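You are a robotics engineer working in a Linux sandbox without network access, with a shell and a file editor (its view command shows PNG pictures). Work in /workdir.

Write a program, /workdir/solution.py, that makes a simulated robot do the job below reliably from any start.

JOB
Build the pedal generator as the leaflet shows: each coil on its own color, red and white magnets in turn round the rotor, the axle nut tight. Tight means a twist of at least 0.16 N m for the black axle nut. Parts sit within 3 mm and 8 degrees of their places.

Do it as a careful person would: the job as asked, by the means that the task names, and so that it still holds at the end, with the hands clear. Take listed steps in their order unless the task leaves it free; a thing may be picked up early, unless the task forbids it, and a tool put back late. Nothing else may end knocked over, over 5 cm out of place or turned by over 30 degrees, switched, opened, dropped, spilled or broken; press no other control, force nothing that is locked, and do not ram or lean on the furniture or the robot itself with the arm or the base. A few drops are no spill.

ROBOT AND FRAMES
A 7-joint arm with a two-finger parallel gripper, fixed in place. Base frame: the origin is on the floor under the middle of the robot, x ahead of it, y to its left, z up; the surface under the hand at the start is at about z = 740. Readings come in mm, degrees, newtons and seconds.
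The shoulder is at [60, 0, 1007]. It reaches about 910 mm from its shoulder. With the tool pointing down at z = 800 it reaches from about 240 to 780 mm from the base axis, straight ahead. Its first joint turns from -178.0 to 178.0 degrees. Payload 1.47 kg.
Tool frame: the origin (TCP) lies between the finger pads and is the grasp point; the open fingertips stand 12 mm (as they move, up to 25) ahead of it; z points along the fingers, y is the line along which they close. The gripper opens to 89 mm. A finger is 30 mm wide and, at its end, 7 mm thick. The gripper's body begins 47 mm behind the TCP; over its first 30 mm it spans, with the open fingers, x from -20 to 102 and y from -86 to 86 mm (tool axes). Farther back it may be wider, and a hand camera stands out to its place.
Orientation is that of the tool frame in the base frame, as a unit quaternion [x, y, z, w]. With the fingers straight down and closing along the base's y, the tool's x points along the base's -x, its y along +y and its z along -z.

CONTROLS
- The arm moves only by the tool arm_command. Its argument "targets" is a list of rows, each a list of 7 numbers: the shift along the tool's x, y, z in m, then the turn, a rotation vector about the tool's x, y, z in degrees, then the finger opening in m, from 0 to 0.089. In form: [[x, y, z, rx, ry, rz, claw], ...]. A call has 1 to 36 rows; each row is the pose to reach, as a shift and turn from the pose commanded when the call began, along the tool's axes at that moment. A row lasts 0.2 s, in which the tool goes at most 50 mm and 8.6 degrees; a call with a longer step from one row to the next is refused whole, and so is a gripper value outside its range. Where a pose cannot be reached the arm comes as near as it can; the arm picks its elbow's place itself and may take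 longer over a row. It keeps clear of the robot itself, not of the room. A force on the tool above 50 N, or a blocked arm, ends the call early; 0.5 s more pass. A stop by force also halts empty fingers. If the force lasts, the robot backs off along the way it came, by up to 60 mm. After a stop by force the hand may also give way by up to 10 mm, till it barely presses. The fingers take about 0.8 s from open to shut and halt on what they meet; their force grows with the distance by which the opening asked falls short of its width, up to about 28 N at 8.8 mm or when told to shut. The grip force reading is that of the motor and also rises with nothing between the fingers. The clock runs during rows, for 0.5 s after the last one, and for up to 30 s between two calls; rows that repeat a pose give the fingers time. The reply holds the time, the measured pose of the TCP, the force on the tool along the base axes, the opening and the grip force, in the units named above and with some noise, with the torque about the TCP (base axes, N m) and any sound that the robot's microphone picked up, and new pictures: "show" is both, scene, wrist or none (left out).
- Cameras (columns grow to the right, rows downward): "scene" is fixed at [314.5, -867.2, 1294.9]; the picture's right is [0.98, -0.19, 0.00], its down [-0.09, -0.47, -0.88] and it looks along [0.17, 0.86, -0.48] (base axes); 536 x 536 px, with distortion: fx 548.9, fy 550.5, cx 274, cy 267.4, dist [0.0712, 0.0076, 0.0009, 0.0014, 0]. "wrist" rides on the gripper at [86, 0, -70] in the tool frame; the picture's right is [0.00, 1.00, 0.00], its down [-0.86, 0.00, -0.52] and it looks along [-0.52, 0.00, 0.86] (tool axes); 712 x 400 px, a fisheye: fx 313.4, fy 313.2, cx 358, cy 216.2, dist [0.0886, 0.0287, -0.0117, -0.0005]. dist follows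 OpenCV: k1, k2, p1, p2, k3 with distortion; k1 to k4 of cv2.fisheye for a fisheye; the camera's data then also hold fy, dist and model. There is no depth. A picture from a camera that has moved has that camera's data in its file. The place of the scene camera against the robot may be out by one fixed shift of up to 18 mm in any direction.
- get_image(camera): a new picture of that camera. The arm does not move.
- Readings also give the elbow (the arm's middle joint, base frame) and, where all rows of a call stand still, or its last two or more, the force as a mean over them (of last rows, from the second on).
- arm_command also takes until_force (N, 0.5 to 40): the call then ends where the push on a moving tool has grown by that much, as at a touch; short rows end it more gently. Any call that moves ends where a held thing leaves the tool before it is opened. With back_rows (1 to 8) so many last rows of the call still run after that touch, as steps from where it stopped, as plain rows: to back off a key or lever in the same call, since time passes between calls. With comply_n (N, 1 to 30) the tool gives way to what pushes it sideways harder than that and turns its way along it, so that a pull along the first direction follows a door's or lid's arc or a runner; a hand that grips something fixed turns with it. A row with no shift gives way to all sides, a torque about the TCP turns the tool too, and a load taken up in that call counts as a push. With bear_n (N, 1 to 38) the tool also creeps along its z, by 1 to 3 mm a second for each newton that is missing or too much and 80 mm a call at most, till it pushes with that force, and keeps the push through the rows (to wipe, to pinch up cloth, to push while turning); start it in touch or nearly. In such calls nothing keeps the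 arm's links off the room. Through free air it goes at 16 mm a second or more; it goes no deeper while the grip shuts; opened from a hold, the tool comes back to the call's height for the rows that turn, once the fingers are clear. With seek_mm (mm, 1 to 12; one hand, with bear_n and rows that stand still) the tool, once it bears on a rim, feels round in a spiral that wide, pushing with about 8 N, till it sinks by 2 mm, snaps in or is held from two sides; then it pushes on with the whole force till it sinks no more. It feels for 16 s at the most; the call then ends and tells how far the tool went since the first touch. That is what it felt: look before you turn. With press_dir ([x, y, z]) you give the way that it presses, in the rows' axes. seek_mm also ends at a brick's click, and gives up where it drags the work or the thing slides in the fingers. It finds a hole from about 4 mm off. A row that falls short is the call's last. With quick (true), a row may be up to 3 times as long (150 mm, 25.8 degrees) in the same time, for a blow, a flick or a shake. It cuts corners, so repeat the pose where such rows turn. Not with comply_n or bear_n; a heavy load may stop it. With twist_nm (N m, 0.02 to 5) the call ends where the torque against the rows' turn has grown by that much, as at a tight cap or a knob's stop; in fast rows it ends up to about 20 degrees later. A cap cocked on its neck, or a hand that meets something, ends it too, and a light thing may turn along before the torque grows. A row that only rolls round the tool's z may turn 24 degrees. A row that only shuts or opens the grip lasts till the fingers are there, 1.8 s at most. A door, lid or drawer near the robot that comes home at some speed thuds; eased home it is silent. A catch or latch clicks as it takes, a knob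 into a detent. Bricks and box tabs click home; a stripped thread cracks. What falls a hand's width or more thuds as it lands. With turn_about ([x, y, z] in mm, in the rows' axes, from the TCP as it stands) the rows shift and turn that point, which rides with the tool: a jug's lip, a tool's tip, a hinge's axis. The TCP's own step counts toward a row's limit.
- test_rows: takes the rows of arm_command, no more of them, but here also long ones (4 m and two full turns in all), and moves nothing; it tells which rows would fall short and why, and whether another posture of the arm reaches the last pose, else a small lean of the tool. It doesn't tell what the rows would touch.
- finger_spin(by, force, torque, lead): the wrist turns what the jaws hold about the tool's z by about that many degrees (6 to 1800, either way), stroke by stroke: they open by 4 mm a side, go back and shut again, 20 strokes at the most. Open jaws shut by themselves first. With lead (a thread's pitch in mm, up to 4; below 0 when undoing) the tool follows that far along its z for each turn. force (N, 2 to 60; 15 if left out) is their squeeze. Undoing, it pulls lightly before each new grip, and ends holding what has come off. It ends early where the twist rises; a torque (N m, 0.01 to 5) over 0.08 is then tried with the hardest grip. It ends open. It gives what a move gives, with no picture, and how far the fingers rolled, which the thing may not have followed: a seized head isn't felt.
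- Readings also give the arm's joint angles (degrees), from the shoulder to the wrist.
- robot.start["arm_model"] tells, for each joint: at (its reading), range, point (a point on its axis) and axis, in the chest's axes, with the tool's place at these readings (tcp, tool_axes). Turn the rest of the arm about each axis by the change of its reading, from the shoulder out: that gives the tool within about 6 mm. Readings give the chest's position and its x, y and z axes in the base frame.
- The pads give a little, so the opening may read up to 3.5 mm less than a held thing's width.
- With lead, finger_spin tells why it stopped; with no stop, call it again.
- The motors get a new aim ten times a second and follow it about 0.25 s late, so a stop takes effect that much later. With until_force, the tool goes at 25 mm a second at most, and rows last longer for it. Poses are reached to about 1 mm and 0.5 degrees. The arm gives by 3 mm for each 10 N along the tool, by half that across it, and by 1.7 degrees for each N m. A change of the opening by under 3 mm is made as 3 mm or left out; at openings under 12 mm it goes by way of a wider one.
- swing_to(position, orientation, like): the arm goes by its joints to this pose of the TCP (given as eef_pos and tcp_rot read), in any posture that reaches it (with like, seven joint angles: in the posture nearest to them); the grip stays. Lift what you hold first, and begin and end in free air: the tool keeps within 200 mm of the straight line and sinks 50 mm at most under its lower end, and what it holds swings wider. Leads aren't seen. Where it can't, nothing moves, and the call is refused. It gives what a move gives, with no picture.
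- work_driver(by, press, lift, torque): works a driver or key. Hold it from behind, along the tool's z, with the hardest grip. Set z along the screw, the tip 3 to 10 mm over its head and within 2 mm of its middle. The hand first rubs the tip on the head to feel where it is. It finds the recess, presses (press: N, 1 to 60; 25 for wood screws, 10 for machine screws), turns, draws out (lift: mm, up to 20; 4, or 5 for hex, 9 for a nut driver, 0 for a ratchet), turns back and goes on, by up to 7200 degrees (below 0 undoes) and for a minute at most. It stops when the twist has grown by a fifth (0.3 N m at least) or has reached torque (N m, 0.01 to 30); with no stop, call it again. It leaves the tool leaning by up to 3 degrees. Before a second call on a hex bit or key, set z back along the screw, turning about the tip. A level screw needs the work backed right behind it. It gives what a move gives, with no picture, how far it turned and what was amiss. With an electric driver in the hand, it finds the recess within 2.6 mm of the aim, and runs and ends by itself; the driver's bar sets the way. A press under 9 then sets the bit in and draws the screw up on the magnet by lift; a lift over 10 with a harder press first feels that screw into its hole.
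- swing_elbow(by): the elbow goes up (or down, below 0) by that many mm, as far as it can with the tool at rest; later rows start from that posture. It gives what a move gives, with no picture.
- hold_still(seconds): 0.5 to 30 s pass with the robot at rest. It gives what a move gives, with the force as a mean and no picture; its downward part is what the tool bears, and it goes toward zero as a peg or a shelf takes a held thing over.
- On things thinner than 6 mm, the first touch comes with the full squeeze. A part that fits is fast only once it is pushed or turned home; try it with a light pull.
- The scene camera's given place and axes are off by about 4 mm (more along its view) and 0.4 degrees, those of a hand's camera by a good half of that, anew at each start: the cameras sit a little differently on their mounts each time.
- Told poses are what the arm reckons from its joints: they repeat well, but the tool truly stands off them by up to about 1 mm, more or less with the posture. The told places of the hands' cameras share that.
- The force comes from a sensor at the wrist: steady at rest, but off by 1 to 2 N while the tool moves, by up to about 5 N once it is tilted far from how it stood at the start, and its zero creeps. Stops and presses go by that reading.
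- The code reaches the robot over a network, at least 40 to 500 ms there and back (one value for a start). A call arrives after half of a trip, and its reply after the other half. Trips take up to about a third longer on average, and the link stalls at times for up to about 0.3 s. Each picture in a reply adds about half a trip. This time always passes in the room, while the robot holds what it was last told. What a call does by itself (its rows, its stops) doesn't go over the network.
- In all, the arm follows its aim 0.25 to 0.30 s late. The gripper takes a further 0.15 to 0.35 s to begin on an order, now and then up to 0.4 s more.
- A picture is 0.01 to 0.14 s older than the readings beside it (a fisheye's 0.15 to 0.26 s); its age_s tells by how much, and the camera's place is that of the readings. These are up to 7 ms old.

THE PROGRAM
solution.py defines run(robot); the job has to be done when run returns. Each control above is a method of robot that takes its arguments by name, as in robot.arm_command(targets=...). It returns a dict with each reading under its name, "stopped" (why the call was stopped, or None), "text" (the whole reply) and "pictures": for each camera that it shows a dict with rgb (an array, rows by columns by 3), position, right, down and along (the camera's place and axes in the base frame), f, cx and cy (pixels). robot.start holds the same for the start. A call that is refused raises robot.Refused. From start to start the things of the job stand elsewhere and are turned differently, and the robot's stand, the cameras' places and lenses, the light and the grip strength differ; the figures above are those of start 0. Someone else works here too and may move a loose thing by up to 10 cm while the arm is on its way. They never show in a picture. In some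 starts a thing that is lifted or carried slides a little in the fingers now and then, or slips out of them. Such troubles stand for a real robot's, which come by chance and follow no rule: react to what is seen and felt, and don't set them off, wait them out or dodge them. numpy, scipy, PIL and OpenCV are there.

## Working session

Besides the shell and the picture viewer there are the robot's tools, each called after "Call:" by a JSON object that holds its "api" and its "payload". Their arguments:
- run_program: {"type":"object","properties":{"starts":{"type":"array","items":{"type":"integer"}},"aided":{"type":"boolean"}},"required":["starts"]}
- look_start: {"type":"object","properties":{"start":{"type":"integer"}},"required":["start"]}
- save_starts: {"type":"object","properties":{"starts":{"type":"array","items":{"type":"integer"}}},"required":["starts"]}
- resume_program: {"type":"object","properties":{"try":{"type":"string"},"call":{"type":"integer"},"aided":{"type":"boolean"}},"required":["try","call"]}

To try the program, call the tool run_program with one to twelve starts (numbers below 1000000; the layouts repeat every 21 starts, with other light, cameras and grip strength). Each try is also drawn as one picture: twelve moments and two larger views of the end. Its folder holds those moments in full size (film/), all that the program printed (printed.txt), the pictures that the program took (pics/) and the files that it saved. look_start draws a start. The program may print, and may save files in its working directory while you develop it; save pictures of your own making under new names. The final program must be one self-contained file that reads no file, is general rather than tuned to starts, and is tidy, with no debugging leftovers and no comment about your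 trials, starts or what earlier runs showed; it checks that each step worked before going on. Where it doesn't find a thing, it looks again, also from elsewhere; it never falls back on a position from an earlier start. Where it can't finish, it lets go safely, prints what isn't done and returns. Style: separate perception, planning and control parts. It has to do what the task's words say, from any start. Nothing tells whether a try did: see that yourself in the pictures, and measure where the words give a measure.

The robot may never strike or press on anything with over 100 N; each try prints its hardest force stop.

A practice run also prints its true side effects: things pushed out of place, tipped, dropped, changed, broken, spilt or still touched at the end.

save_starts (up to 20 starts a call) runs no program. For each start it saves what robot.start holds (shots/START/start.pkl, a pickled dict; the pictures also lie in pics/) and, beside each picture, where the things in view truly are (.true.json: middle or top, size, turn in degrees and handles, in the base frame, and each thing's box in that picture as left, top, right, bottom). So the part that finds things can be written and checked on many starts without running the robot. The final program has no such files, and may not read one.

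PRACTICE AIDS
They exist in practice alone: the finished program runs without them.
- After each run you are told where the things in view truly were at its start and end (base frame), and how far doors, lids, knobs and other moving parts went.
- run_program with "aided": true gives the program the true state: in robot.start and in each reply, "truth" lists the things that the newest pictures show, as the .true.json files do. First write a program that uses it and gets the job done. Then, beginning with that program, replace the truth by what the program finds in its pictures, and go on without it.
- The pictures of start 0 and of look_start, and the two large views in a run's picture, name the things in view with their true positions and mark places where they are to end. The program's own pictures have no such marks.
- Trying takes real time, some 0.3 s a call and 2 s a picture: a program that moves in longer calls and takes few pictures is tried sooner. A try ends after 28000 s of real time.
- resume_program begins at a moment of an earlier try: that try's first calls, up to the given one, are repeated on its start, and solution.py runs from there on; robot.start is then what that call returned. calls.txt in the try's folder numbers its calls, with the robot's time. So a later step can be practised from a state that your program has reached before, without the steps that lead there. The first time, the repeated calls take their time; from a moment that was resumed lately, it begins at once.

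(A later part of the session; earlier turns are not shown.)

```bash
cd /workdir/dev; cat cat.py vw.py
```

```text
TABLE, BOARD, PLATE = 740.0, 748.0, 753.5
POSTS = regular_polygon(6, 46.0)
POCKET_RADIUS, POCKET_FLOOR, ROTOR_DISC, AXLE_TOP = 46.0, 3.0, 11.2, 107.6


@dataclass(eq=False)
class Kind:
    """A kind of thing. Its frame is at the middle of its underside."""
    name: str
    colour: str
    count: int
    radius: float
    height: float
    shape: Shape
    width: float            # between the fingers
    bite: float             # how far below its top the fingertips go
    symmetry: int = 0       # how many turns about its axis look alike; 0 for a round thing
    reversible: bool = False

    @property
    def small(self):
        return self.radius < 20

    def nearest_alike(self, pose, other):
        """The pose, turned about its axis to the like-looking one that is nearest to the other pose."""
        twist = azimuth((invert(pose) @ other)[:, 0])
        return pose @ turn("z", twist - wrap(twist, 360 / self.symmetry) if self.symmetry else twist)

    def inwards(self, points):
        """Edge points drawn in a little, to where the thing's own colour shows."""
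        middle = np.array([0, 0, self.height / 2 if self.small else points[:, 2].min()])
        return middle + (points - middle) * (0.75 if self.small else 0.88)


def ring_kind(name, colour, count, radius, height, hole, bite):
    shape = Shape()
    shape.barrel(radius, 0, height)
    shape.circle(hole, height, UP)
    shape.circle(hole, 0, -UP)
    return Kind(name, colour, count, radius, height, shape, 2 * radius, bite, reversible=True)


def magnet_kind(colour):
    shape, corners = Shape(), rectangle(21.6, 13.6)
    shape.outline(corners, 17, UP, True)
    shape.outline(corners, 0, -UP, True)
    shape.walls(corners, 0, 17)
    shape.solids = [box((-11, -7, 0), (11, 7, 17))]
    return Kind(colour + " magnet", colour, 4, 11, 17, shape, 14, 7.3, 2)


def stator_kind():
    shape, top = Shape(4), PLATE - TABLE
    shape.outline(rectangle(145.4, 145.4), top)
    shape.solids = [box((-75, -75, 0), (75, 75, top)), cylinder(6, 0, AXLE_TOP)]
    for post in POSTS:
        shape.circle(19.6, top, at=post)
        shape.solids.append(cylinder(5, 0, top + 18.8, *post))
    return Kind("stator", "plate", 1, 75, top, shape, 0, 0, 2)


def rotor_kind():
    shape = Shape()
    shape.barrel(61.75, 0, ROTOR_DISC)
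    shape.outline(hexagon(32.3), 51.7, UP, True)
    shape.walls(hexagon(32.3), ROTOR_DISC, 51.7)
    shape.circle(6, 51.7)
    shape.solids.append(cylinder(17, 0, 51.7))
    for bearing in range(0, 360, 45):
        shape.outline(rectangle(22.7, 14.7, POCKET_RADIUS, bearing), ROTOR_DISC)
    return Kind("rotor", "steel", 1, 62, 51.7, shape, 32.3, 30, 2)


def cover_kind():
    shape = Shape()
    shape.barrel(58.3, 0, 2, foot=False)
    shape.barrel(24.4, 2, 15, foot=False)
    shape.outline(hexagon(32.8), 15)
    return Kind("cover", "steel", 1, 58.3, 15, shape, 48.8, 11, 6)


def pulley_kind():
    shape = Shape()
    shape.barrel(26.8, 0, 16)
    shape.outline(hexagon(32.6), 16, UP)
    shape.outline(hexagon(32.6), 0, -UP)
    return Kind("pulley", "teal", 1, 27, 16, shape, 53.6, 12, 6, reversible=True)


STATOR, ROTOR, COVER, PULLEY = stator_kind(), rotor_kind(), cover_kind(), pulley_kind()
COILS = {colour: ring_kind(colour + " coil", colour, 2, 15, 20, 5.5, 14) for colour in ("blue", "green", "yellow")}
RED_MAGNET, WHITE_MAGNET = magnet_kind("red"), magnet_kind("white")
SLEEVE = ring_kind("sleeve", "brass", 1, 11, 21.7, 6.2, 10)
BEARING = ring_kind("bearing", "steel", 1, 12.6, 9, 6.3, 7)
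NUT = ring_kind("nut", "black", 1, 14.9, 10.8, 4.1, 8.5)
MAGNETS = RED_MAGNET, WHITE_MAGNET
LOOSE_KINDS = ROTOR, COVER, PULLEY, *COILS.values(), RED_MAGNET, NUT, SLEEVE, WHITE_MAGNET, BEARING


@dataclass(eq=False)
class Part:
    kind: Kind
    pose: np.ndarray
    since: int = 0          # the first view that shows it where it is now
    fitted: bool = False    # whether it is in its place in the generator

    @property
    def centre(self):
        return carry(self.pose, (0, 0, self.kind.height / 2))

    @property
    def tilt(self):
        return angle_between(self.pose[:3, 2], UP)

    @property
    def flat(self):
        """Whether it rests level, on a face or on its side."""
        rise = np.abs(self.pose[2, :3])
        return rise.max() > 0.9995 or (not self.kind.symmetry and rise[2] < 0.02)

    @property
    def solids(self):
        return [solid.moved(self.pose) for solid in self.kind.shape.solids]
TABLE_COLOUR = np.array([0.56, 0.61, 0.59])
# Middle and spread of the hue, range of the saturation, and least brightness.
HUES = {"red": (0, 12, 0.5, 2, 0.15), "blue": (222, 16, 0.45, 2, 0.2), "green": (128, 22, 0.4, 2, 0.2),
        "yellow": (50, 9, 0.62, 2, 0.35), "teal": (182, 14, 0.45, 2, 0.15), "brass": (40, 18, 0.58, 2, 0.15),
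        "wood": (36, 10, 0.25, 0.58, 0.35)}


def fingertip(opening):
    """How far the fingertips stand ahead of the TCP; the fingers swing on links of 55 mm."""
    return np.sqrt(55.0 ** 2 - (opening / 2 - 9.0) ** 2) - 30.0


def finger_solids(opening):
    tip, inner, solids = fingertip(opening), opening / 2, []
    for side in (-1, 1):
        solids += [box((-15.5, side * inner, tip - 16), (15.5, side * (inner + 7), tip)),
                   box((-15.5, side * inner, tip - 62), (15.5, side * (inner + 13), tip - 15)),
                   box((-16, side * inner, tip - 85), (16, side * (inner + 22), tip - 40)),
                   box((-8, side * inner, tip - 100), (8, side * (inner + 42), tip - 52))]
    return solids


class View:
    """One picture of the wrist camera, with the lens model and the hand that stands in its way."""

    def __init__(self, picture, tool, opening):
        self.rgb = np.asarray(picture["rgb"])
        self.image = cv2.GaussianBlur(self.rgb.astype(np.float32), (0, 0), 0.7)
        self.focal = np.array([picture["f"], picture["fy"]])
        self.centre = np.array([picture["cx"], picture["cy"]])
        self.lens = np.asarray(picture["dist"], float)
        axes = Rotation.from_matrix(np.array([picture[k] for k in ("right", "down", "along")]).T).as_matrix()
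        self.told = frame(picture["position"], axes)
        self.told_tool, self.opening = tool, opening
        self.remount(np.eye(4))

    @cached_property
    def colours(self):
        """A mask for each colour of the job, with the table top as the white balance."""
        red, green, blue = self.image.transpose(2, 0, 1)
        table = (np.ptp(self.image, axis=2) < 0.25 * green) & (green > 70) & (green > 0.5125 * (red + blue))
        balance = np.median(self.image[table], 0) if table.mean() > 0.02 else TABLE_COLOUR * 255
        even = np.float32(self.image * (TABLE_COLOUR / balance))
        hue, saturation, value = cv2.cvtColor(even, cv2.COLOR_RGB2HSV).transpose(2, 0, 1)
        masks = {name: (np.abs(wrap(hue - middle)) < spread) & (saturation > low) & (saturation < high) & (value > dim)
                 for name, (middle, spread, low, high, dim) in HUES.items()}
        pale = even.min(2)
        greenish = even[..., 1] > 0.515 * (even[..., 0] + even[..., 2])
        masks["table"] = greenish & (saturation < 0.2) & (value > 0.3) & (value < 0.75)
        masks["steel"] = ~greenish & (saturation < 0.25) & (value > 0.25)
        masks["white"] = (saturation < 0.2) & (pale > 0.4) & (masks["steel"] | (pale > 0.68))
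        masks["paper"] = (saturation < 0.15) & (pale > 0.68)
        masks["black"] = (value < 0.34) & (np.ptp(even, axis=2) < 0.07)
        masks["plate"] = masks["black"] | masks["blue"] | masks["green"] | masks["yellow"]
        return {name: mask.astype(np.uint8) for name, mask in masks.items()}

    @cached_property
    def edge_maps(self):
        """How well an edge is shown at or near each pixel, for each of eight directions of its normal."""
        across, down = (cv2.Sobel(self.image, -1, *order, scale=0.125) for order in ((1, 0), (0, 1)))
        xx, yy, xy = (across * across).sum(2), (down * down).sum(2), (across * down).sum(2)
        slope, direction = np.sqrt(xx + yy), np.arctan2(2 * xy, xx - yy)
        strength = slope * slope / (slope * slope + 60)
        maps = [strength * np.maximum(np.cos(direction - np.float32(k * np.pi / 4)), 0) for k in range(8)]
        return np.uint8(255 * np.array([cv2.GaussianBlur(one, (0, 0), 0.8) for one in maps]))

    def remount(self, correction):
        """Applies a correction of the camera's seat on the hand."""
        self.pose = self.told @ correction
        self.eye = self.pose[:3, 3]
        self.fingers = [solid.moved(self.told_tool) for solid in finger_solids(self.opening)]
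        self.finger_row = self.project(np.vstack([solid.corners() for solid in self.fingers]))[:, 1].min() - 8

    def bend(self, angle):
        a2, k = angle * angle, self.lens
        return angle * (1 + a2 * (k[0] + a2 * (k[1] + a2 * (k[2] + a2 * k[3]))))

    def project(self, points):
        q = (points - self.eye) @ self.pose[:3, :3]
        off = np.hypot(q[..., 0], q[..., 1]) + 1e-9
        angle = np.minimum(np.arctan2(off, q[..., 2]), 1.4)
        return q[..., :2] * (self.bend(angle) / off)[..., None] * self.focal + self.centre

    def rays(self, pixels):
        q = (np.asarray(pixels, float) - self.centre) / self.focal
        bent = np.linalg.norm(q, axis=-1, keepdims=True) + 1e-9
        table = np.linspace(0, 1.4, 400)
        angle = np.interp(bent, self.bend(table), table)
        return np.concatenate([q / bent * np.sin(angle), np.cos(angle)], -1) @ self.pose[:3, :3].T

    def on_level(self, pixels, z):
        rays = self.rays(pixels)
        return self.eye + rays * (z - self.eye[2]) / np.minimum(rays[..., 2:], -1e-3)

    def shows(self, points, blockers=()):
        pixels = self.project(points)
        seen = np.all((pixels > 3) & (pixels < np.array(self.rgb.shape[1::-1]) - 4), -1)
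        seen &= np.linalg.norm((pixels - self.centre) / self.focal, axis=-1) < 1.15
        doubtful = seen & (pixels[..., 1] > self.finger_row)
        if doubtful.any():
            seen[doubtful] = ~np.any([solid.hides(points[doubtful], self.eye, 1.2) for solid in self.fingers], 0)
        for solid in blockers:
            seen &= ~solid.hides(points, self.eye, 0.8)
        return seen

    def sample(self, image, pixels):
        flat = pixels.reshape(len(pixels), -1, 2).astype(np.float32)
        values = cv2.remap(image, flat, None, cv2.INTER_LINEAR, borderMode=cv2.BORDER_REPLICATE)
        return values.reshape(pixels.shape[:-1] + image.shape[2:])

    def outline(self, shape, pose, blockers=()):
        """The shape's visible edge samples: their points (shape's frame), pixels and normals in the picture."""
        points, tangents = shape.visible(carry(invert(pose), self.eye))
        seen = self.shows(carry(pose, points), blockers)
        points, tangents = points[seen], tangents[seen]
        pixels = self.project(carry(pose, points))
        along = unit(self.project(carry(pose, points + 0.2 * tangents)) - pixels)
        return points, pixels, along[:, ::-1] * (1, -1)

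    def find_edges(self, pixels, normals, reach):
        """For each sample, the offset along its normal to the likeliest edge within reach, and its strength."""
        steps = np.arange(-np.ceil(2 * reach) - 2, np.ceil(2 * reach) + 3) / 2
        grid = pixels[:, None, None] + normals[:, None, None] * steps[:, None, None] \
            + (normals[:, ::-1] * (1, -1))[:, None, None] * np.array([-1.2, 0, 1.2])[:, None]
        profile = self.sample(self.image, grid).mean(2)
        slope = np.linalg.norm(profile[:, 2:] - profile[:, :-2], axis=-1)
        before, here, after = slope[:, :-2], slope[:, 1:-1], slope[:, 2:]
        strength = here / (here + 10) * ((here >= before) & (here > after))
        best = np.argmax(strength * np.exp(-(steps[2:-2] / reach) ** 2), 1)
        pick = np.arange(len(best)), best
        fine = (after - before)[pick] / np.maximum(4 * (2 * here - before - after)[pick], 1e-3)
        return steps[2:-2][best] + np.clip(fine, -0.25, 0.25), strength[pick]
```

```bash
cd /workdir/dev; cat see.py
```

```text
WORKSPACE = (-120, -900), (960, 640)
SURE, LIKELY = 0.5, 0.33    # agreements at which a thing is taken as found at once, or for want of a better spot
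LETTER = 0.2                # the least contrast of a magnet's letter


def stiffness(spread, axes=np.eye(3)):
    """How firmly a pose is known: spreads along and about these axes (mm, degrees), as an information matrix."""
    both = np.kron(np.eye(2), axes)
    return both @ np.diag(np.r_[spread[:3], np.radians(spread[3:])] ** -2.0) @ both.T


FLAT = stiffness((30, 30, 0.01, 0.01, 0.01, 30))
TILTED = stiffness((30, 30, 0.1, 15, 15, 30))
SLIDING = stiffness((1, 1, 0.01, 0.01, 0.01, 0.01))
FREE = stiffness((30, 30, 30, 5, 5, 30))


def refine(shape, pose, view, prior, reaches=(3, 3, 2, 1.5, 1.2), blockers=(), expected=None):
    """Fits a pose to the edges in a view; the prior holds it near the first pose, or near expected(pose)."""
    first = pose
    for reach in reaches:
        points, pixels, normals = view.outline(shape, pose, blockers)
        if len(points) < 8:
            break
        offsets, strengths = view.find_edges(pixels, normals, reach)
        points = carry(pose, points)
        slopes = ((view.project(points + 0.1 * np.eye(3)[:, None]) - pixels) * normals).sum(-1).T * 10
        rows = np.hstack([slopes, np.cross(points - pose[:3, 3], slopes)])
        pull, step = prior @ difference(expected(pose) if expected else first, pose), np.zeros(6)
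        for _ in range(4):
            weights = strengths ** 2 / (1 + ((offsets - rows @ step) / (reach / 3)) ** 2)
            step = np.linalg.solve(rows.T @ (rows * weights[:, None]) + prior, rows.T @ (weights * offsets) + pull)
        pose = nudge(pose, step)
    return pose


def agreement(view, kind, pose, blockers=()):
    """How well the view shows this thing's edges and colour at this pose (0 to 1), and how much of it is in sight."""
    points, pixels, normals = view.outline(kind.shape, pose, blockers)
    if len(points) < 8:
        return 0.0, 0.0
    offsets, strengths = view.find_edges(pixels, normals, 1.5)
    edges = np.mean(strengths * np.exp(-(offsets / 0.9) ** 2))
    colour = view.sample(view.colours[kind.colour], view.project(carry(pose, kind.inwards(points)))).mean()
    return edges * (0.5 + min(colour, 0.5)), len(points) / len(kind.shape.visible(carry(invert(pose), view.eye))[0])


def mean_agreement(views, kind, pose, blockers=()):
    """The agreement of several views, each of which may see the thing a millimetre or two off; close ones count more."""
    scores, weights = np.array([agreement(view, kind, refine(kind.shape, pose, view, SLIDING, (3, 1.5), blockers), blockers)
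                                for view in views]).T
    weights = weights * [(300 / np.linalg.norm(view.eye - pose[:3, 3])) ** 2 for view in views]
    return scores @ weights / (weights.sum() + 0.03)


def resting(kind, pose, level):
    """The pose, raised or lowered till the thing's lowest point is on this level."""
    lowest = pose[2, 3] if kind is STATOR else carry(pose, kind.shape.edges[:, 0])[:, 2].min()
    return shift(z=level - lowest) @ pose


@cache
def stances(kind):
    """The ways a thing may rest on level 0 with its middle over the origin, and which of them are flat."""
    steepest = 90 if kind.height > kind.radius else 45
    tilts = range(0, steepest + 1, 15) if kind.small else {STATOR: [0], PULLEY: [0, 10, 20]}.get(kind, [0, 7])
    spins = np.arange(0, 360 / kind.symmetry, 15 if kind.small else 5) if kind.symmetry else [0]
    poses, flat = [], []
    for tilt in tilts:
        for bearing in range(0, 180 if tilt == 90 else 360, 15 if tilt > 20 else 45 if tilt else 360):
            for spin in spins:
                pose = turn("z", bearing) @ turn("x", tilt) @ turn("z", spin) @ shift(z=-kind.height / 2)
                poses.append(resting(kind, pose, 0))
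                flat.append(tilt == 0 or (tilt == 90 and spin % 90 == 0))
    return np.array(poses), np.array(flat)


def scan(kind, poses, views, spot, radius, step):
    """Slides each pose over a grid round the spot; gives its best score and where that is."""
    grid = np.mgrid[-radius:radius + 0.1:step, -radius:radius + 0.1:step, 0:1].reshape(3, -1).T
    grid = grid[np.linalg.norm(grid, axis=1) <= radius + 0.1]
    axes, origins = poses[:, :3, :3], poses[:, :3, 3] + (*spot[:2], 0)
    total = np.zeros((len(poses), len(grid)))
    for view in views:
        which, sample = np.nonzero(kind.shape.facing(np.einsum("sji,sj->si", axes, view.eye - origins)))
        thinning = max(1, len(which) // (60 * len(poses)))
        which, edges = which[::thinning], kind.shape.edges[sample[::thinning]]
        points, ahead, inner = (view.project(np.einsum("sij,sj->si", axes[which], local) + origins[which])
                                for local in (edges[:, 0], edges[:, 0] + 0.2 * edges[:, 1], kind.inwards(edges[:, 0])))
        direction = np.round(np.arctan2(*((ahead - points) * (1, -1)).T) * 8 / np.pi).astype(int) % 8
        height, width = view.rgb.shape[:2]
        slide = np.round(view.project(spot + grid) - view.project(spot)).astype(int) @ (1, width)
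        firsts, counts = np.searchsorted(which, np.arange(len(poses))), np.bincount(which)[:, None]
        for image, pixels, plane, weight in ((view.edge_maps, points, direction, 1 / 255),
                                             (view.colours[kind.colour], inner, 0, 0.2)):
            index = np.round(pixels).astype(int) @ (1, width) + plane * height * width
            total += weight * np.add.reduceat(image.take(index[:, None] + slide, mode="clip"), firsts, dtype=np.int32) / counts
    return total.max(1), grid[total.argmax(1)] + (*spot[:2], 0)


def nearest_views(views, kind, spot, blockers=()):
    """The closest views that show most of a thing at this spot."""
    rim = spot + np.c_[regular_polygon(12, kind.radius), np.zeros(12)]
    shares = [view.shows(rim, blockers).mean() for view in views]
    ranked = sorted((np.linalg.norm(view.eye - spot) / share ** 2, k)
                    for k, (view, share) in enumerate(zip(views, shares)) if share > 0.45)
    return [views[k] for distance, k in ranked[:3] if distance < 2.5 * ranked[0][0]]


def locate(kind, views, spot, radius, levels=(TABLE, BOARD), blockers=(), doubt=lambda part: 0.0, ranked=False):
    """The likeliest pose of a thing near the spot, and how well the views agree with it."""
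    views = views if ranked else nearest_views(views, kind, spot, blockers)
    if not views:
        return None, 0.0
    poses, flat = stances(kind)
    level = np.r_[np.repeat(levels, flat.sum()), np.full((~flat).sum(), levels[0])]
    poses = np.concatenate([poses[flat]] * len(levels) + [poses[~flat]])
    poses[:, 2, 3] += level
    flat = np.arange(len(poses)) < flat.sum() * len(levels)
    fine = np.linalg.norm(views[0].eye - spot) < 230
    scores, places = scan(kind, poses, views[:1 if fine else 2], spot, radius, (1 if kind.small else 1.5) * (1.3 if fine else 2))
    results = []
    for group in [flat & (level == one) for one in levels] + [~flat]:
        for k in [k for k in np.argsort(-scores) if group[k]][:3]:
            def expected(pose):
                return resting(kind, frame(pose[:3, 3], poses[k, :3, :3]) if flat[k] else pose, level[k])

            pose = refine(kind.shape, frame(places[k]) @ poses[k], views[0], FLAT if flat[k] else TILTED,
                          blockers=blockers, expected=expected)
            score = mean_agreement(views, kind, pose, blockers) - 0.025 * (not flat[k]) - doubt(Part(kind, pose))
            if kind in MAGNETS:
                sides = [lettering(views, pose, normal) for normal in np.vstack([np.eye(3)[:2], -np.eye(3)[:2]])]
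                score -= 0.1 * any(contrast > 1.5 * LETTER and quality > 0.6 for contrast, quality in sides)
            results.append((pose, score))
    return max(results, key=lambda result: result[1])


def lettering(views, pose, normal):
    """The contrast on the magnet's face with this normal in the view that shows it best, and how well that is."""
    half = np.array([11, 7, 8.5])
    patch = (np.mgrid[-1:1:9j, -1:1:9j, -1:1:9j].reshape(3, -1).T * (1 - np.abs(normal)) * (4.5, 4, 4)) + normal * half
    patch, best = carry(pose, patch + (0, 0, half[2])), (0.0, 0.0)
    for view in views:
        way = view.eye - patch.mean(0)
        quality = unit(way) @ pose[:3, :3] @ normal * 300 / np.linalg.norm(way)
        if quality > best[1] and view.shows(patch).all():
            dark, bright = np.percentile(view.sample(view.image, view.project(patch))[..., 1], (8, 92))
            best = (bright - dark) / (bright + 30), quality
    return best


def letter_up(views, pose):
    """The magnet's pose with its z out of the lettered end."""
    (top, top_seen), (bottom, bottom_seen) = lettering(views, pose, UP), lettering(views, pose, -UP)
    right = top > LETTER if top_seen > bottom_seen else bottom < LETTER
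    return pose if right else pose @ shift(z=17) @ turn("x", 180)


def camera_correction(sightings):
    """The change of the camera's seat on the hand with which these sightings (view, pose) of the stator agree best."""
    def misfit(unknown):
        correction, stator = nudge(np.eye(4), unknown[:6]), shift(*unknown[6:8], TABLE) @ turn("z", unknown[8])
        errors = [difference(view.told @ correction @ invert(view.pose) @ pose, stator) / (0.7, 0.7, 0.5, 0.004, 0.004, 0.003)
                  for view, pose in sightings]
        return np.concatenate(errors + [unknown[:6] / (1.3, 1.3, 4, 0.0025, 0.0025, 0.0025)])

    last = sightings[-1][1]
    return nudge(np.eye(4), least_squares(misfit, np.r_[np.zeros(6), last[:2, 3], azimuth(last[:, 0])], loss="soft_l1", f_scale=2).x[:6])


class Floor:
    """A map of the table in cells of 2 mm, which tells how many of the views show a colour at each cell."""

    def __init__(self, views, low, high, z):
        self.low, self.views = np.array(low[:2], float), views
        x, y = np.mgrid[low[0]:high[0]:2.0, low[1]:high[1]:2.0]
        self.points = np.dstack([x, y, np.full(x.shape, z)])
        self.pixels = [view.project(self.points).astype(np.float32) for view in views]
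        self.weights = [view.shows(self.points) * (400 / np.linalg.norm(self.points - view.eye, axis=-1)) ** 2 for view in views]
        self.cover = sum(self.weights)

    def share(self, colour):
        seen = sum(view.sample(view.colours[colour], pixels) * weights
                   for view, pixels, weights in zip(self.views, self.pixels, self.weights))
        return np.float32(seen / (self.cover + 0.1))

    def outside(self, solids, margin):
        free = np.ones(self.cover.shape, bool)
        for solid in solids:
            reach = np.linalg.norm(solid.half) + margin
            first, last = np.int32(np.maximum((solid.pose[:2, 3] - self.low + [[-reach], [reach]]) / 2, 0))
            near = slice(first[0], last[0] + 1), slice(first[1], last[1] + 1)
            free[near] &= solid.distance(self.points[near]) > margin
        return free

    def blobs(self, mask, least_area):
        """The points of each connected patch of the mask that covers at least this area, the largest first."""
        mask = cv2.morphologyEx(np.uint8(mask), cv2.MORPH_OPEN, np.ones((3, 3)))
        _, labels, stats, _ = cv2.connectedComponentsWithStats(mask)
        areas = 4 * stats[:, cv2.CC_STAT_AREA]
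        return [self.points[labels == k][:, :2] for k in np.argsort(-areas) if k and areas[k] > least_area]

    def peaks(self, kind, allowed=True):
        """Spots where the kind's colour gathers in about its size, the likeliest first."""
        share, size = self.share(kind.colour) * allowed, kind.radius / 2
        inner, outer = (cv2.blur(cv2.blur(share, (n, n)), (n // 2 | 1,) * 2) for n in (int(1.5 * size) | 1, int(3.5 * size) | 1))
        spots, response = [], np.float32((inner - outer) * allowed)
        while len(spots) < kind.count + 5 and response.max() > 0.05:
            cell = np.unravel_index(response.argmax(), response.shape)
            spots.append(self.points[cell])
            cv2.circle(response, cell[::-1], int(0.65 * kind.radius) + 3, 0, -1)
        return spots


def box_round(points, top):
    (x, y), (length, width), angle = cv2.minAreaRect(np.float32(points))
    corner = np.array([length / 2 + 1, width / 2 + 1])
    return box((*-corner, TABLE - 20), (*corner, top)).moved(shift(x, y) @ turn("z", angle))


def leaflet_solid(points, stator):
    """The leaflet on its stand, from the straight foot of the white patch that it makes on the map."""
    towards, best = azimuth(points.mean(0) - stator[:2]), (0,)
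    for bearing in towards + np.arange(-45, 45, 0.5):
        depth = points @ turn("z", bearing)[:2, 0]
        rise = np.convolve(np.bincount(np.int32(depth - depth.min())), np.r_[np.ones(5), -np.ones(5)])
        best = max(best, (rise.max(), bearing, depth.min() + rise.argmax() - 5))
    _, bearing, foot = best
    depth, across = (points @ turn("z", bearing)[:2, :2]).T
    across = across[(depth > foot) & (depth < foot + 25)]
    base = turn("z", bearing) @ shift(foot, 0, TABLE) @ turn("y", 28)
    return box((0, across.min() - 5, -150), (300, across.max() + 5, 330)).moved(base)


class Scene:
    """What is known of the table: the views taken, the parts found and what stands in the way."""

    def __init__(self):
        self.views, self.correction = [], np.eye(4)
        self.stator, self.parts, self.boards, self.fixtures = None, [], [], []
        self.table_edge = None

    def add(self, view):
        view.remount(self.correction)
        self.views.append(view)

    def of_kind(self, kind):
        return [part for part in self.parts if part.kind is kind]

    def solids(self, without=()):
        own = [solid for part in (self.stator, *self.parts) if part not in without for solid in part.solids]
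        return own + self.boards + self.fixtures

    def blockers(self, part, spot):
        """The solids of other parts that could hide something at this spot."""
        return [solid for other in (self.stator, *self.parts) if other is not part
                and np.linalg.norm(other.centre - spot) < other.kind.radius + 70 for solid in other.solids]

    def sight_stator(self, view, low, high):
        """The stator's pose as this view alone shows it, or None."""
        for spot in Floor([view], low, high, PLATE).peaks(STATOR)[:3]:
            pose, _ = locate(STATOR, [view], spot, 30, (TABLE,))
            if pose is not None:
                ray = (pose[:3, 3] - view.eye) / np.linalg.norm(pose[:3, 3] - view.eye)
                fits = [refine(STATOR.shape, frame(depth * ray) @ pose, view, FREE, (4, 3, 2, 1.5, 1.2)) for depth in (-10, -5, 0, 5, 10)]
                pose = max(fits, key=lambda fit: agreement(view, STATOR, fit)[0])
                score, in_sight = agreement(view, STATOR, pose)
                if score > SURE and in_sight > 0.4:
                    return pose

    def calibrate(self, near):
        """Finds the stator in each view, and corrects the camera's seat by the sightings that agree most."""
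        sightings = [(view, self.sight_stator(view, near - 220, near + 220)) for view in self.views]
        sightings = [(view, pose) for view, pose in sightings if pose is not None]
        if not sightings:
            return False
        groups = [[one for one in sightings if np.linalg.norm(difference(one[1], pose)[:3]) < 15] for _, pose in sightings]
        group = max(groups, key=len)
        group = [(view, STATOR.nearest_alike(pose, group[0][1])) for view, pose in group]
        self.correction = camera_correction(group)
        view, pose = sightings[-1]
        pose = view.told @ self.correction @ invert(view.pose) @ pose
        for one in self.views:
            one.remount(self.correction)
        self.stator = Part(STATOR, refine(STATOR.shape, shift(*pose[:2, 3], TABLE) @ turn("z", azimuth(pose[:, 0])), view, FLAT))
        return True

    def map_table(self):
        """Finds the boards, the cloth, the leaflet and the edge of the table in all the views."""
        floor = Floor(self.views, *WORKSPACE, BOARD - 2)
        wood, table = floor.share("wood"), floor.share("table")
        bare = cv2.morphologyEx(np.uint8(wood + table > 0.6), cv2.MORPH_OPEN, np.ones((15, 15)))
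        self.table_edge = cv2.convexHull(np.float32(np.vstack(floor.blobs(bare, 15000))))
        self.boards = [box_round(points, BOARD) for points in floor.blobs(self.on_table(floor) & (wood > 0.6), 12000)]
        self.fixtures = [box_round(points, TABLE + 50) for points in floor.blobs(floor.share("teal") > 0.6, 5000)]
        far = np.linalg.norm(floor.points[..., :2], axis=-1) > 500
        paper = cv2.morphologyEx(np.uint8(far & (floor.share("white") > 0.4)), cv2.MORPH_CLOSE, np.ones((5, 5)))
        ahead = [points for points in floor.blobs(paper, 5000) if np.ptp(points, axis=0).max() > 200]
        self.fixtures += [leaflet_solid(points, self.stator.centre) for points in ahead[:1]]

    def on_table(self, floor):
        corners = np.int32((self.table_edge[:, 0] - floor.low)[:, ::-1] / 2)
        return cv2.erode(cv2.fillConvexPoly(np.zeros(floor.cover.shape, np.uint8), corners, 1), np.ones((7, 7))) > 0

    def rest_doubt(self, part):
        """How unlikely it is that a part rests like this, given where the boards are."""
        inset = -min([99.0] + [Solid(board.pose, (*board.half[:2], 500)).distance(part.centre) for board in self.boards])
        if not part.flat:
            return 0.1 * (inset > 5 or inset < -part.kind.radius - 8)
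        on_board = resting(part.kind, part.pose, BOARD)[2, 3] < part.pose[2, 3] + 1
        return 0.15 * (inset < -3 if on_board else inset > 0)

    def find(self, kind, floor):
        """Adds the parts of this kind that are still unknown and that the map's views show."""
        allowed = self.on_table(floor) & floor.outside([s for s in self.solids() if s not in self.boards], 4)
        found = []
        for spot in floor.peaks(kind, allowed):
            if sum(score > SURE for _, score in found) >= kind.count - len(self.of_kind(kind)):
                break
            found.append(locate(kind, floor.views, spot, 12 if kind.small else 18,
                                blockers=self.blockers(None, spot), doubt=self.rest_doubt))
        for pose, score in sorted(found, key=lambda one: -one[1]):
            if score > LIKELY and len(self.of_kind(kind)) < kind.count:
                part = Part(kind, letter_up(floor.views, pose) if kind in MAGNETS else pose, self.views.index(floor.views[0]))
                if all(np.linalg.norm(part.centre - other.centre) > 13 for other in self.parts):
                    self.parts.append(part); part.score = score

    def find_parts(self, views, low, high):
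        floor = Floor(views, low, high, BOARD + 8)
        for kind in LOOSE_KINDS:
            if len(self.of_kind(kind)) < kind.count:
                self.find(kind, floor)

    def refit(self, part, view):
        """Takes a loose part's pose from a new view; tells whether it is still about where it was."""
        views, blockers = self.views[part.since:], self.blockers(part, part.centre)
        others = nearest_views([one for one in views if one is not view], part.kind, part.centre, blockers)
        pose, _ = locate(part.kind, [view] + others[:2], part.centre, 6, blockers=blockers, doubt=self.rest_doubt, ranked=True)
        score, in_sight = agreement(view, part.kind, pose, blockers)
        note("refit", part.kind.name, Part(part.kind, pose).centre - part.centre, "tilt %.0f>%.0f score %.2f %.2f" % (part.tilt, Part(part.kind, pose).tilt, score, in_sight))
        if score > LIKELY:
            part.pose = letter_up(views, pose) if part.kind in MAGNETS else pose
        return score > LIKELY

    def ring_colours(self):
        """The colour of the ring round each post."""
        def vote(post, colour):
            ring = carry(self.stator.pose, np.c_[post + regular_polygon(16, 16), np.full(16, PLATE - TABLE)])
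            return sum(view.sample(view.colours[colour], view.project(ring)) @ view.shows(ring).astype(float) for view in views)

        views = [view for view in self.views if agreement(view, STATOR, self.stator.pose)[0] > LIKELY]
        return [max(COILS, key=lambda colour: vote(post, colour)) for post in POSTS]
```

```bash
cd /workdir/dev; cat arm.py plan.py ctl.py
```

```text
WIDE = 89.0
CAMERA_SEAT = np.array([86.0, 0.0, -70.5])
CAMERA_AXIS = np.array([-0.517, 0.0, 0.856])


def hand_axes(bearing, lean=0.0):
    """Fingers down, the camera on the side of this bearing; a positive lean tips the fingers that way."""
    return turn("z", bearing) @ turn("x", 180) @ turn("y", lean)


class Kinematics:
    """The arm's joints, to tell in advance which poses it reaches and in what posture."""

    def __init__(self, start):
        model, chest = start["arm_model"], np.array(start["chest position"], float)
        self.rest, self.limits = np.radians(model["at"]), np.radians(model["range"])
        self.points, self.axes = np.array(model["point"]) + chest, unit(np.array(model["axis"], float))
        self.tcp = np.array(model["tcp"]) + chest
        self.tool = Rotation.from_matrix(np.array(model["tool_axes"]).T).as_matrix()
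        self.shoulder = self.points[0]

    def forward(self, joints):
        rotation, offset = np.tile(np.eye(3), (len(joints), 1, 1)), np.zeros((len(joints), 3))
        points, axes = [], []
        for point, axis, angle in zip(self.points, self.axes, (joints - self.rest).T):
            points.append(rotation @ point + offset)
            axes.append(rotation @ axis)
            rotation = rotation @ Rotation.from_rotvec(np.outer(angle, axis)).as_matrix()
            offset = points[-1] - rotation @ point
        return rotation @ self.tcp + offset, rotation @ self.tool, np.stack(points, 1), np.stack(axes, 1)

    def solve(self, poses):
        """Elbow-up postures for the poses: joint angles (degrees), whether each is reached, and the joints' places."""
        poses = np.reshape(poses, (-1, 4, 4))
        goal, goal_axes = poses[:, :3, 3], poses[:, :3, :3]
        wrist = goal - 250 * goal_axes[:, :, 2] - self.shoulder
        joints = np.tile(np.radians([0.0, 10, 0, 90, 0, 80, 0]), (len(poses), 1))
        joints[:, 0] = np.arctan2(wrist[:, 1], wrist[:, 0])
        rest = self.forward(joints)[1].transpose(0, 2, 1) @ goal_axes
        joints[:, 6] = np.arctan2(rest[:, 1, 0] - rest[:, 0, 1], rest[:, 0, 0] + rest[:, 1, 1])
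        low, high = (self.limits[:6] + np.radians([8, -8])).T
        low[3], high[3] = np.radians([30, 162])
        for _ in range(25):
            tcp, tool, points, axes = self.forward(joints)
            error = np.hstack([(goal - tcp) / 300, Rotation.from_matrix(goal_axes @ tool.transpose(0, 2, 1)).as_rotvec()])
            jacobian = np.concatenate([np.cross(axes, tcp[:, None] - points) / 300, axes], 2)
            jacobian[:, 2] = 0
            step = (jacobian @ np.linalg.solve(jacobian.transpose(0, 2, 1) @ jacobian + 1e-3 * np.eye(6), error[..., None]))[..., 0]
            joints += step * np.minimum(1, 0.4 / (np.abs(step).max(1, keepdims=True) + 1e-9))
            joints[:, :6] = np.clip(joints[:, :6], low, high)
        return wrap(np.degrees(joints)), np.linalg.norm(error, axis=1) < 0.003, points


def swing_and_twist(start, end, near=0.0):
    """The turn between two poses as a tilt (rotation vector) and a roll about the tool's z (degrees, nearest to `near`)."""
    axis = np.cross(start[:3, 2], end[:3, 2])
    tilt = unit(axis) * np.radians(angle_between(start[:3, 2], end[:3, 2]))
    rest = (cv2.Rodrigues(tilt)[0] @ start[:3, :3]).T @ end[:3, :3]
    return tilt, near + wrap(azimuth(rest[:, 0]) - near)


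def glide(start, end, stride=45.0, roll_near=0.0):
    """Poses on the straight way from start to end, each within one row's reach of the last."""
    tilt, roll = swing_and_twist(start, end, roll_near)
    way, lean = end[:3, 3] - start[:3, 3], np.degrees(np.linalg.norm(tilt))
    count = int(max(1, np.ceil(np.linalg.norm(way) / stride), np.ceil(lean / 7)))
    room = np.sqrt((8.2 * count) ** 2 - lean ** 2)
    spins = int(np.ceil(max(abs(roll) - room, 0) / 23))
    apart = np.sign(roll) * min(abs(roll), 23 * spins)

    def at(share, rolled):
        return nudge(start, np.r_[way, tilt] * share) @ turn("z", (roll - apart) * share + rolled)

    half = count // 2
    return ([at(k / count, 0) for k in range(1, half + 1)]
            + [at(half / count, apart * k / spins) for k in range(1, spins + 1)]
            + [at(k / count, apart) for k in range(half + 1, count + 1)])


def within_row(start, end):
    step = difference(invert(start) @ end, np.eye(4))
    rolls_only = np.linalg.norm(step[:3]) < 0.01 and np.linalg.norm(step[3:5]) < 1e-4
    return np.linalg.norm(step[:3]) < 49 and np.degrees(np.linalg.norm(step[3:])) < (23.5 if rolls_only else 8.4)
TRAVEL_FLOOR = TABLE + AXLE_TOP + 12    # nothing of the hand or its load goes lower on the way
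HAND_BODY = [box((-24, -54, -77), (24, 54, -47)), box((-39, -54, -160), (39, 54, -77)), box((-58, -17, -116), (-34, 17, -75)),
             box((24, -19, -97), (105, 19, -54)), cylinder(46, -280, -160)]


@cache
def hand_points(opening):
    """Points on the hand, and the clearance that each is to keep."""
    fingers = finger_solids(opening)
    tips = np.vstack([solid.surface(3.5) for solid in fingers[0::4]])
    shafts = np.vstack([solid.surface(6) for solid in fingers[1::4]])
    rest = np.vstack([solid.surface(9) for solid in fingers[2::4] + fingers[3::4] + HAND_BODY])
    return np.vstack([tips, shafts, rest]), np.r_[np.full(len(tips), 1.2), np.full(len(shafts), 2.0), np.full(len(rest), 4.0)]


@cache
def hand_corners(opening):
    points = hand_points(opening)[0]
    return points[ConvexHull(points).vertices]


def clear(points, margins, solids):
    if (points[:, 2] - margins).min() < TABLE:
        return False
    low, high = points.min(0), points.max(0)
    for solid in solids:
        if np.linalg.norm(np.clip(solid.pose[:3, 3], low, high) - solid.pose[:3, 3]) < np.linalg.norm(solid.half) + 5:
            if (solid.distance(points) < margins).any():
                return False
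    return True


def hand_clear(tool, opening, solids):
    points, margins = hand_points(round(opening))
    return clear(carry(tool, points), margins, solids)


def way_out(tool):
    """The direction, as near to straight up as can be, in which open fingers slide off a thing."""
    return unit(UP - tool[:3, 1] * tool[2, 1])


def raised(tool, opening, floor, direction=UP, load=()):
    """The tool, moved along the direction till the hand and its load (points, tool frame) are just above the floor."""
    lowest = carry(tool, np.vstack([hand_corners(round(opening)), *load]))[:, 2].min()
    return frame(direction * (floor - lowest) / direction[2]) @ tool


@dataclass
class Grip:
    """How the fingers take a part: the tool's pose in the part's frame, and the width between them."""
    tool: np.ndarray
    width: float
    cost: float


def straight_grips(kind):
    """Grips along the part's axis, as it is to be put in its place."""
    def grip(bite, aside):
        return Grip(shift(aside, 0, kind.height - bite + fingertip(kind.width)) @ hand_axes(0), kind.width,
                    abs(aside) / 4 + (kind.bite - bite) / 2)

    bites = [bite for bite in kind.bite - np.array([0, 1, 2.5, 4.5]) if bite > 5.5]
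    asides = (0, 3, -3) if kind is NUT or not kind.small else (0, 4, -4, 8, -8)
    return sorted((grip(bite, aside) for bite in bites for aside in asides), key=lambda one: one.cost)


@cache
def leaning_grips(kind):
    """Grips from all round a line of closing, to fetch a part from afar or to set it upright."""
    length = kind.bite + 2 if kind is ROTOR else kind.height
    if kind in MAGNETS:
        sides = [(np.eye(4), 14, 11, 8.5), (turn("z", 90), 22, 7, 8.5), (turn("x", 90), 17, 11, 7)]
    else:
        sides = [(np.eye(4), kind.width, 0, length / 2)] + [(turn("x", 90), length, 8, 8)] * (kind.small and length > kind.radius)
    grips = []
    for side, width, across, along in sides:
        patch = np.mgrid[-across:across:11j, 0:0:1j, -along:along:15j].reshape(3, -1).T
        for lean in range(-180, 180, 15) if kind in MAGNETS else (0, 8, -8, 16, -16, 24, -24, 32, -32, 45, -45, 60, -60, 75, -75):
            for aside in (0, 5, -5, 9, -9):
                for depth in np.arange(along - 1.5, -5, -2):
                    tool = hand_axes(0, lean) @ shift(aside, 0, depth - fingertip(width))
                    x, _, z = carry(invert(tool), patch).T
                    held = np.mean((np.abs(x) < 15) & (z < fingertip(width)))
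                    if held > (0.2 if kind.small else 0.4):
                        grips.append(Grip(shift(z=kind.height - length / 2) @ side @ tool, width, 1 / held + abs(aside) / 10))
    return grips


def like_poses(kind, pose):
    """The poses of the part that the fingers can't tell from this one."""
    if kind.symmetry:
        spins = range(0, 360, 180 if kind in MAGNETS else 60 if kind is ROTOR else 15)
    else:
        spins = azimuth(pose[2, :2]) + np.arange(0, 360, 15)
    poses = [pose @ turn("z", spin) for spin in spins]
    if kind.reversible:
        poses += [one @ shift(z=kind.height) @ turn("y", 180) for one in poses]
    return [one for one in poses if one[2, 2] > -0.5 or not kind.reversible]


@dataclass
class Transfer:
    """A planned move of a part: where the tool takes it and where the tool puts it."""
    grip: Grip
    pick: np.ndarray
    gap: float
    place: np.ndarray
    goal: np.ndarray


class Planner:
    def __init__(self, kinematics, scene):
        self.kinematics, self.scene = kinematics, scene

    def reach_costs(self, tools, width):
        """How awkward each tool pose is for the arm (infinite if it is out of reach), and the wrist's roll there."""
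        above = [raised(tool, width, TRAVEL_FLOOR + 10, way_out(tool)) for tool in tools]
        joints, reached, points = self.kinematics.solve(np.array([*tools, *above]))
        reached &= points[:, 3:, 2].min(1) > TABLE + 95
        for solid in self.scene.fixtures:
            reached &= solid.distance(points[:, 3:]).min(1) > 65
        rolls = joints[:len(tools), 6]
        return np.where(reached.reshape(2, -1).all(0), (rolls / 130) ** 4, np.inf), rolls

    def options(self, poses, grip, known):
        """The tool poses for the grip on these poses of a part that are in reach: (cost, roll, index), cheapest first."""
        tools = poses @ grip.tool
        fair = (tools[:, 2, 2] < -0.35) & (np.abs(tools[:, 2, 1]) < 0.7)
        fair &= (hand_corners(round(grip.width)) @ tools[:, 2, :3].T).min(0) + tools[:, 2, 3] > TABLE + 1.2
        keys = {k: (k, grip.tool[:3, :3].tobytes()) for k in np.flatnonzero(fair)}
        new = [k for k in keys if keys[k] not in known]
        if new:
            known.update(zip([keys[k] for k in new], zip(*self.reach_costs(tools[new], grip.width))))
        return sorted((known[key][0] + 2 * abs(tools[k, 2, 1]), known[key][1], k) for k, key in keys.items() if known[key][0] < np.inf)

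    @staticmethod
    def opens_freely(tool, width, gap, solids):
        """Whether the hand, opened to the gap, gets to this pose and shuts there without touching anything else."""
        out = way_out(tool)
        return all(hand_clear(frame(out * back) @ tool, opening, solids)
                   for back, opening in ((0, width), (0, gap), (12, gap), (30, gap), (60, gap), (110, gap)))

    def transfer(self, part, grips, goals, goal_costs=None):
        """The best way to take the part with one of the grips and put it at one of the goals, or None."""
        solids = self.scene.solids(without=[part])
        origins, goals = np.array(like_poses(part.kind, part.pose)), np.array(goals)
        goal_costs = np.zeros(len(goals)) if goal_costs is None else goal_costs
        known_picks, known_places, best, least = {}, {}, None, np.inf

        def price(grip):
            steepest = [-(poses @ grip.tool)[:, 2, 2].min() for poses in (origins, goals)]
            return grip.cost + sum(np.arccos(np.clip(steepest, -1, 1))) if min(steepest) > 0.35 else np.inf

        for cost, grip in sorted(((price(grip), grip) for grip in grips), key=lambda one: one[0]):
            if cost + 0.3 >= least or cost == np.inf:
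                break
            picks = self.options(origins, grip, known_picks)
            places = sorted(self.options(goals, grip, known_places), key=lambda one: one[0] + goal_costs[one[2]]) if picks else []
            for place_cost, roll, k in places:
                place_cost += cost + goal_costs[k]
                if place_cost < least and self.opens_freely(goals[k] @ grip.tool, grip.width, grip.width + 4, solids):
                    tries = sorted((own + abs(turned - roll) / 400 + (slack < 10), j, slack) for own, turned, j in picks for slack in (14, 7))
                    for pick_cost, j, slack in tries:
                        if pick_cost + place_cost < least and self.opens_freely(origins[j] @ grip.tool, grip.width, grip.width + slack, solids):
                            least = pick_cost + place_cost
                            best = Transfer(grip, origins[j] @ grip.tool, grip.width + slack, goals[k] @ grip.tool, goals[k])
                    break
        return best

    def spare_spots(self, part):
        """Two spots of bare table within easy reach."""
        scene, shoulder = self.scene, self.kinematics.shoulder
        sector = shift(*shoulder[:2], TABLE + 4) @ turn("z", azimuth(scene.stator.centre - shoulder))
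        radii, bearings = np.mgrid[280:640:15, -1.1:1.1:0.04].reshape(2, -1)
        spots = carry(sector, np.c_[radii * np.cos(bearings), radii * np.sin(bearings), 0 * radii])
        rooms = [solid.distance(spots) + 20 * (solid in scene.boards) for solid in scene.solids(without=[part])]
        rooms.append([cv2.pointPolygonTest(scene.table_edge, tuple(spot[:2]), True) for spot in spots])
        room = np.min(rooms, 0) - part.kind.radius
        cost = np.abs(radii - 430) / 10 + np.linalg.norm(spots - part.centre, axis=1) / 40 - np.minimum(room, 60)
        first = spots[cost.argmin()]
        return first, spots[np.where(np.linalg.norm(spots - first, axis=1) > 120, cost, np.inf).argmin()]

    def regrasp(self, part):
        """A transfer to a spare spot that leaves the part upright or, failing that, on its side with its top to the robot."""
        kind, spots = part.kind, self.spare_spots(part)
        tips = [("y", 0)] + [(axis, tip) for axis in ("xy" if kind in MAGNETS else "y") for tip in (15, -15) if part.tilt > 50]
        upright = [(turn("z", spin) @ turn(axis, tip), abs(tip) / 12) for spin in range(0, 360, 30) for axis, tip in tips]
        lying = [(turn("z", bearing) @ turn("y", -90) @ turn("z", spin), abs(bearing) / 30)
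                 for bearing in (0, 30, -30, 60, -60) for spin in range(0, 360, 90)]
        for attitudes in (upright, lying):
            goals = [resting(kind, frame(spot) @ turn("z", azimuth(spot - self.kinematics.shoulder)) @ attitude @ shift(z=-kind.height / 2), TABLE)
                     for spot in spots for attitude, _ in attitudes]
            costs = np.array([cost + 0.5 * second for second in (0, 1) for _, cost in attitudes])
            transfer = self.transfer(part, leaning_grips(kind), goals, costs)
            if transfer:
                return transfer

    def route(self, start, end, roll, opening, load=()):
        """Poses on a clear way between two raised poses, with the wrist rolling by about this much."""
        shoulder = self.kinematics.shoulder * (1, 1, 0)
        least = min(340, *(np.linalg.norm((pose[:3, 3] - shoulder)[:2]) for pose in (start, end)))
        solids = self.scene.solids()
        for pull, lift in ((0, 0), (40, 30), (90, 60), (150, 120)):
            poses = glide(start, end, 45 - pull / 6, roll)
            for k, pose in enumerate(poses[:-1]):
                outward, bulge = (pose[:3, 3] - shoulder) * (1, 1, 0), np.sin(np.pi * (k + 1) / len(poses))
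                radius = max(least, np.linalg.norm(outward) - pull * bulge)
                pose = frame(unit(outward) * radius - outward + UP * lift * bulge) @ pose
                lifted = raised(pose, opening, TRAVEL_FLOOR - 2, load=load)
                poses[k] = lifted if lifted[2, 3] > pose[2, 3] else pose
            if all(hand_clear(pose, opening, self.scene.fixtures) for pose in poses[:-1]):
                break
        return poses
class Trouble(Exception):
    """A step didn't go as planned."""


class Slipped(Trouble):
    """The part has left the fingers."""


class Arm:
    """Moves the tool through poses in the base frame, and keeps the last readings."""

    def __init__(self, robot, scene):
        self.robot, self.scene, self.reading = robot, scene, robot.start
        self.kinematics = Kinematics(robot.start)
        self.claw, self.aim = WIDE, self.pose

    @property
    def pose(self):
        return frame(self.reading["eef_pos"], Rotation.from_quat(self.reading["tcp_rot"]).as_matrix())

    @property
    def opening(self):
        return self.reading["gripper_width"]

    def roll_to(self, goal):
        """About how far the tool has to roll on its way to the goal so that the last joint stays within its range."""
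        now, then = self.kinematics.solve([self.pose, goal])[0]
        actual = self.reading["joint angles"][6]
        return then[6] - (actual + wrap(now[6] - actual)) - wrap(then[0] - now[0])

    def follow(self, poses, claw=None, look=False, **options):
        """Runs through the poses; gives why the arm stopped early, if it did."""
        self.claw = self.claw if claw is None else float(np.clip(claw, 0, WIDE))
        steps = [self.aim]
        for pose in poses:
            steps += [pose] if within_row(steps[-1], pose) else glide(steps[-1], pose)
        steps = steps[1:] + [steps[-1]] * (2 if look else 0)
        while steps:
            batch, steps = steps[:36], steps[36:]
            rows = [difference(invert(self.aim) @ pose, np.eye(4)) for pose in batch]
            rows = [[*row[:3] / 1000, *np.degrees(row[3:]), self.claw / 1000] for row in rows]
            self.reading = self.robot.arm_command(targets=np.array(rows).tolist(), show="wrist" if look and not steps else "none", **options)
            self.track(batch[-1], options)
            if self.reading["stopped"]:
                return self.reading["stopped"]
            if steps:
                steps = glide(self.aim, batch[-1])[:-1] + steps if not within_row(self.aim, steps[0]) else steps

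    def track(self, goal, options):
        """Keeps up with the pose that the robot takes as commanded, from which the next rows count."""
        if self.reading["stopped"] and "until_force" in options:
            way = unit(goal[:3, 3] - self.aim[:3, 3])
            goal = frame(way * (way @ difference(self.pose, goal)[:3])) @ goal
        miss = difference(self.pose, goal)
        close = np.linalg.norm(miss[:3]) < 2 and np.degrees(np.linalg.norm(miss[3:])) < 0.8 and set(options) <= {"until_force"}
        self.aim = nudge(goal, 0.15 * miss) if close else self.pose

    def view(self):
        view = View(self.reading["pictures"]["wrist"], self.pose, self.opening)
        self.scene.add(view)
        return view
```

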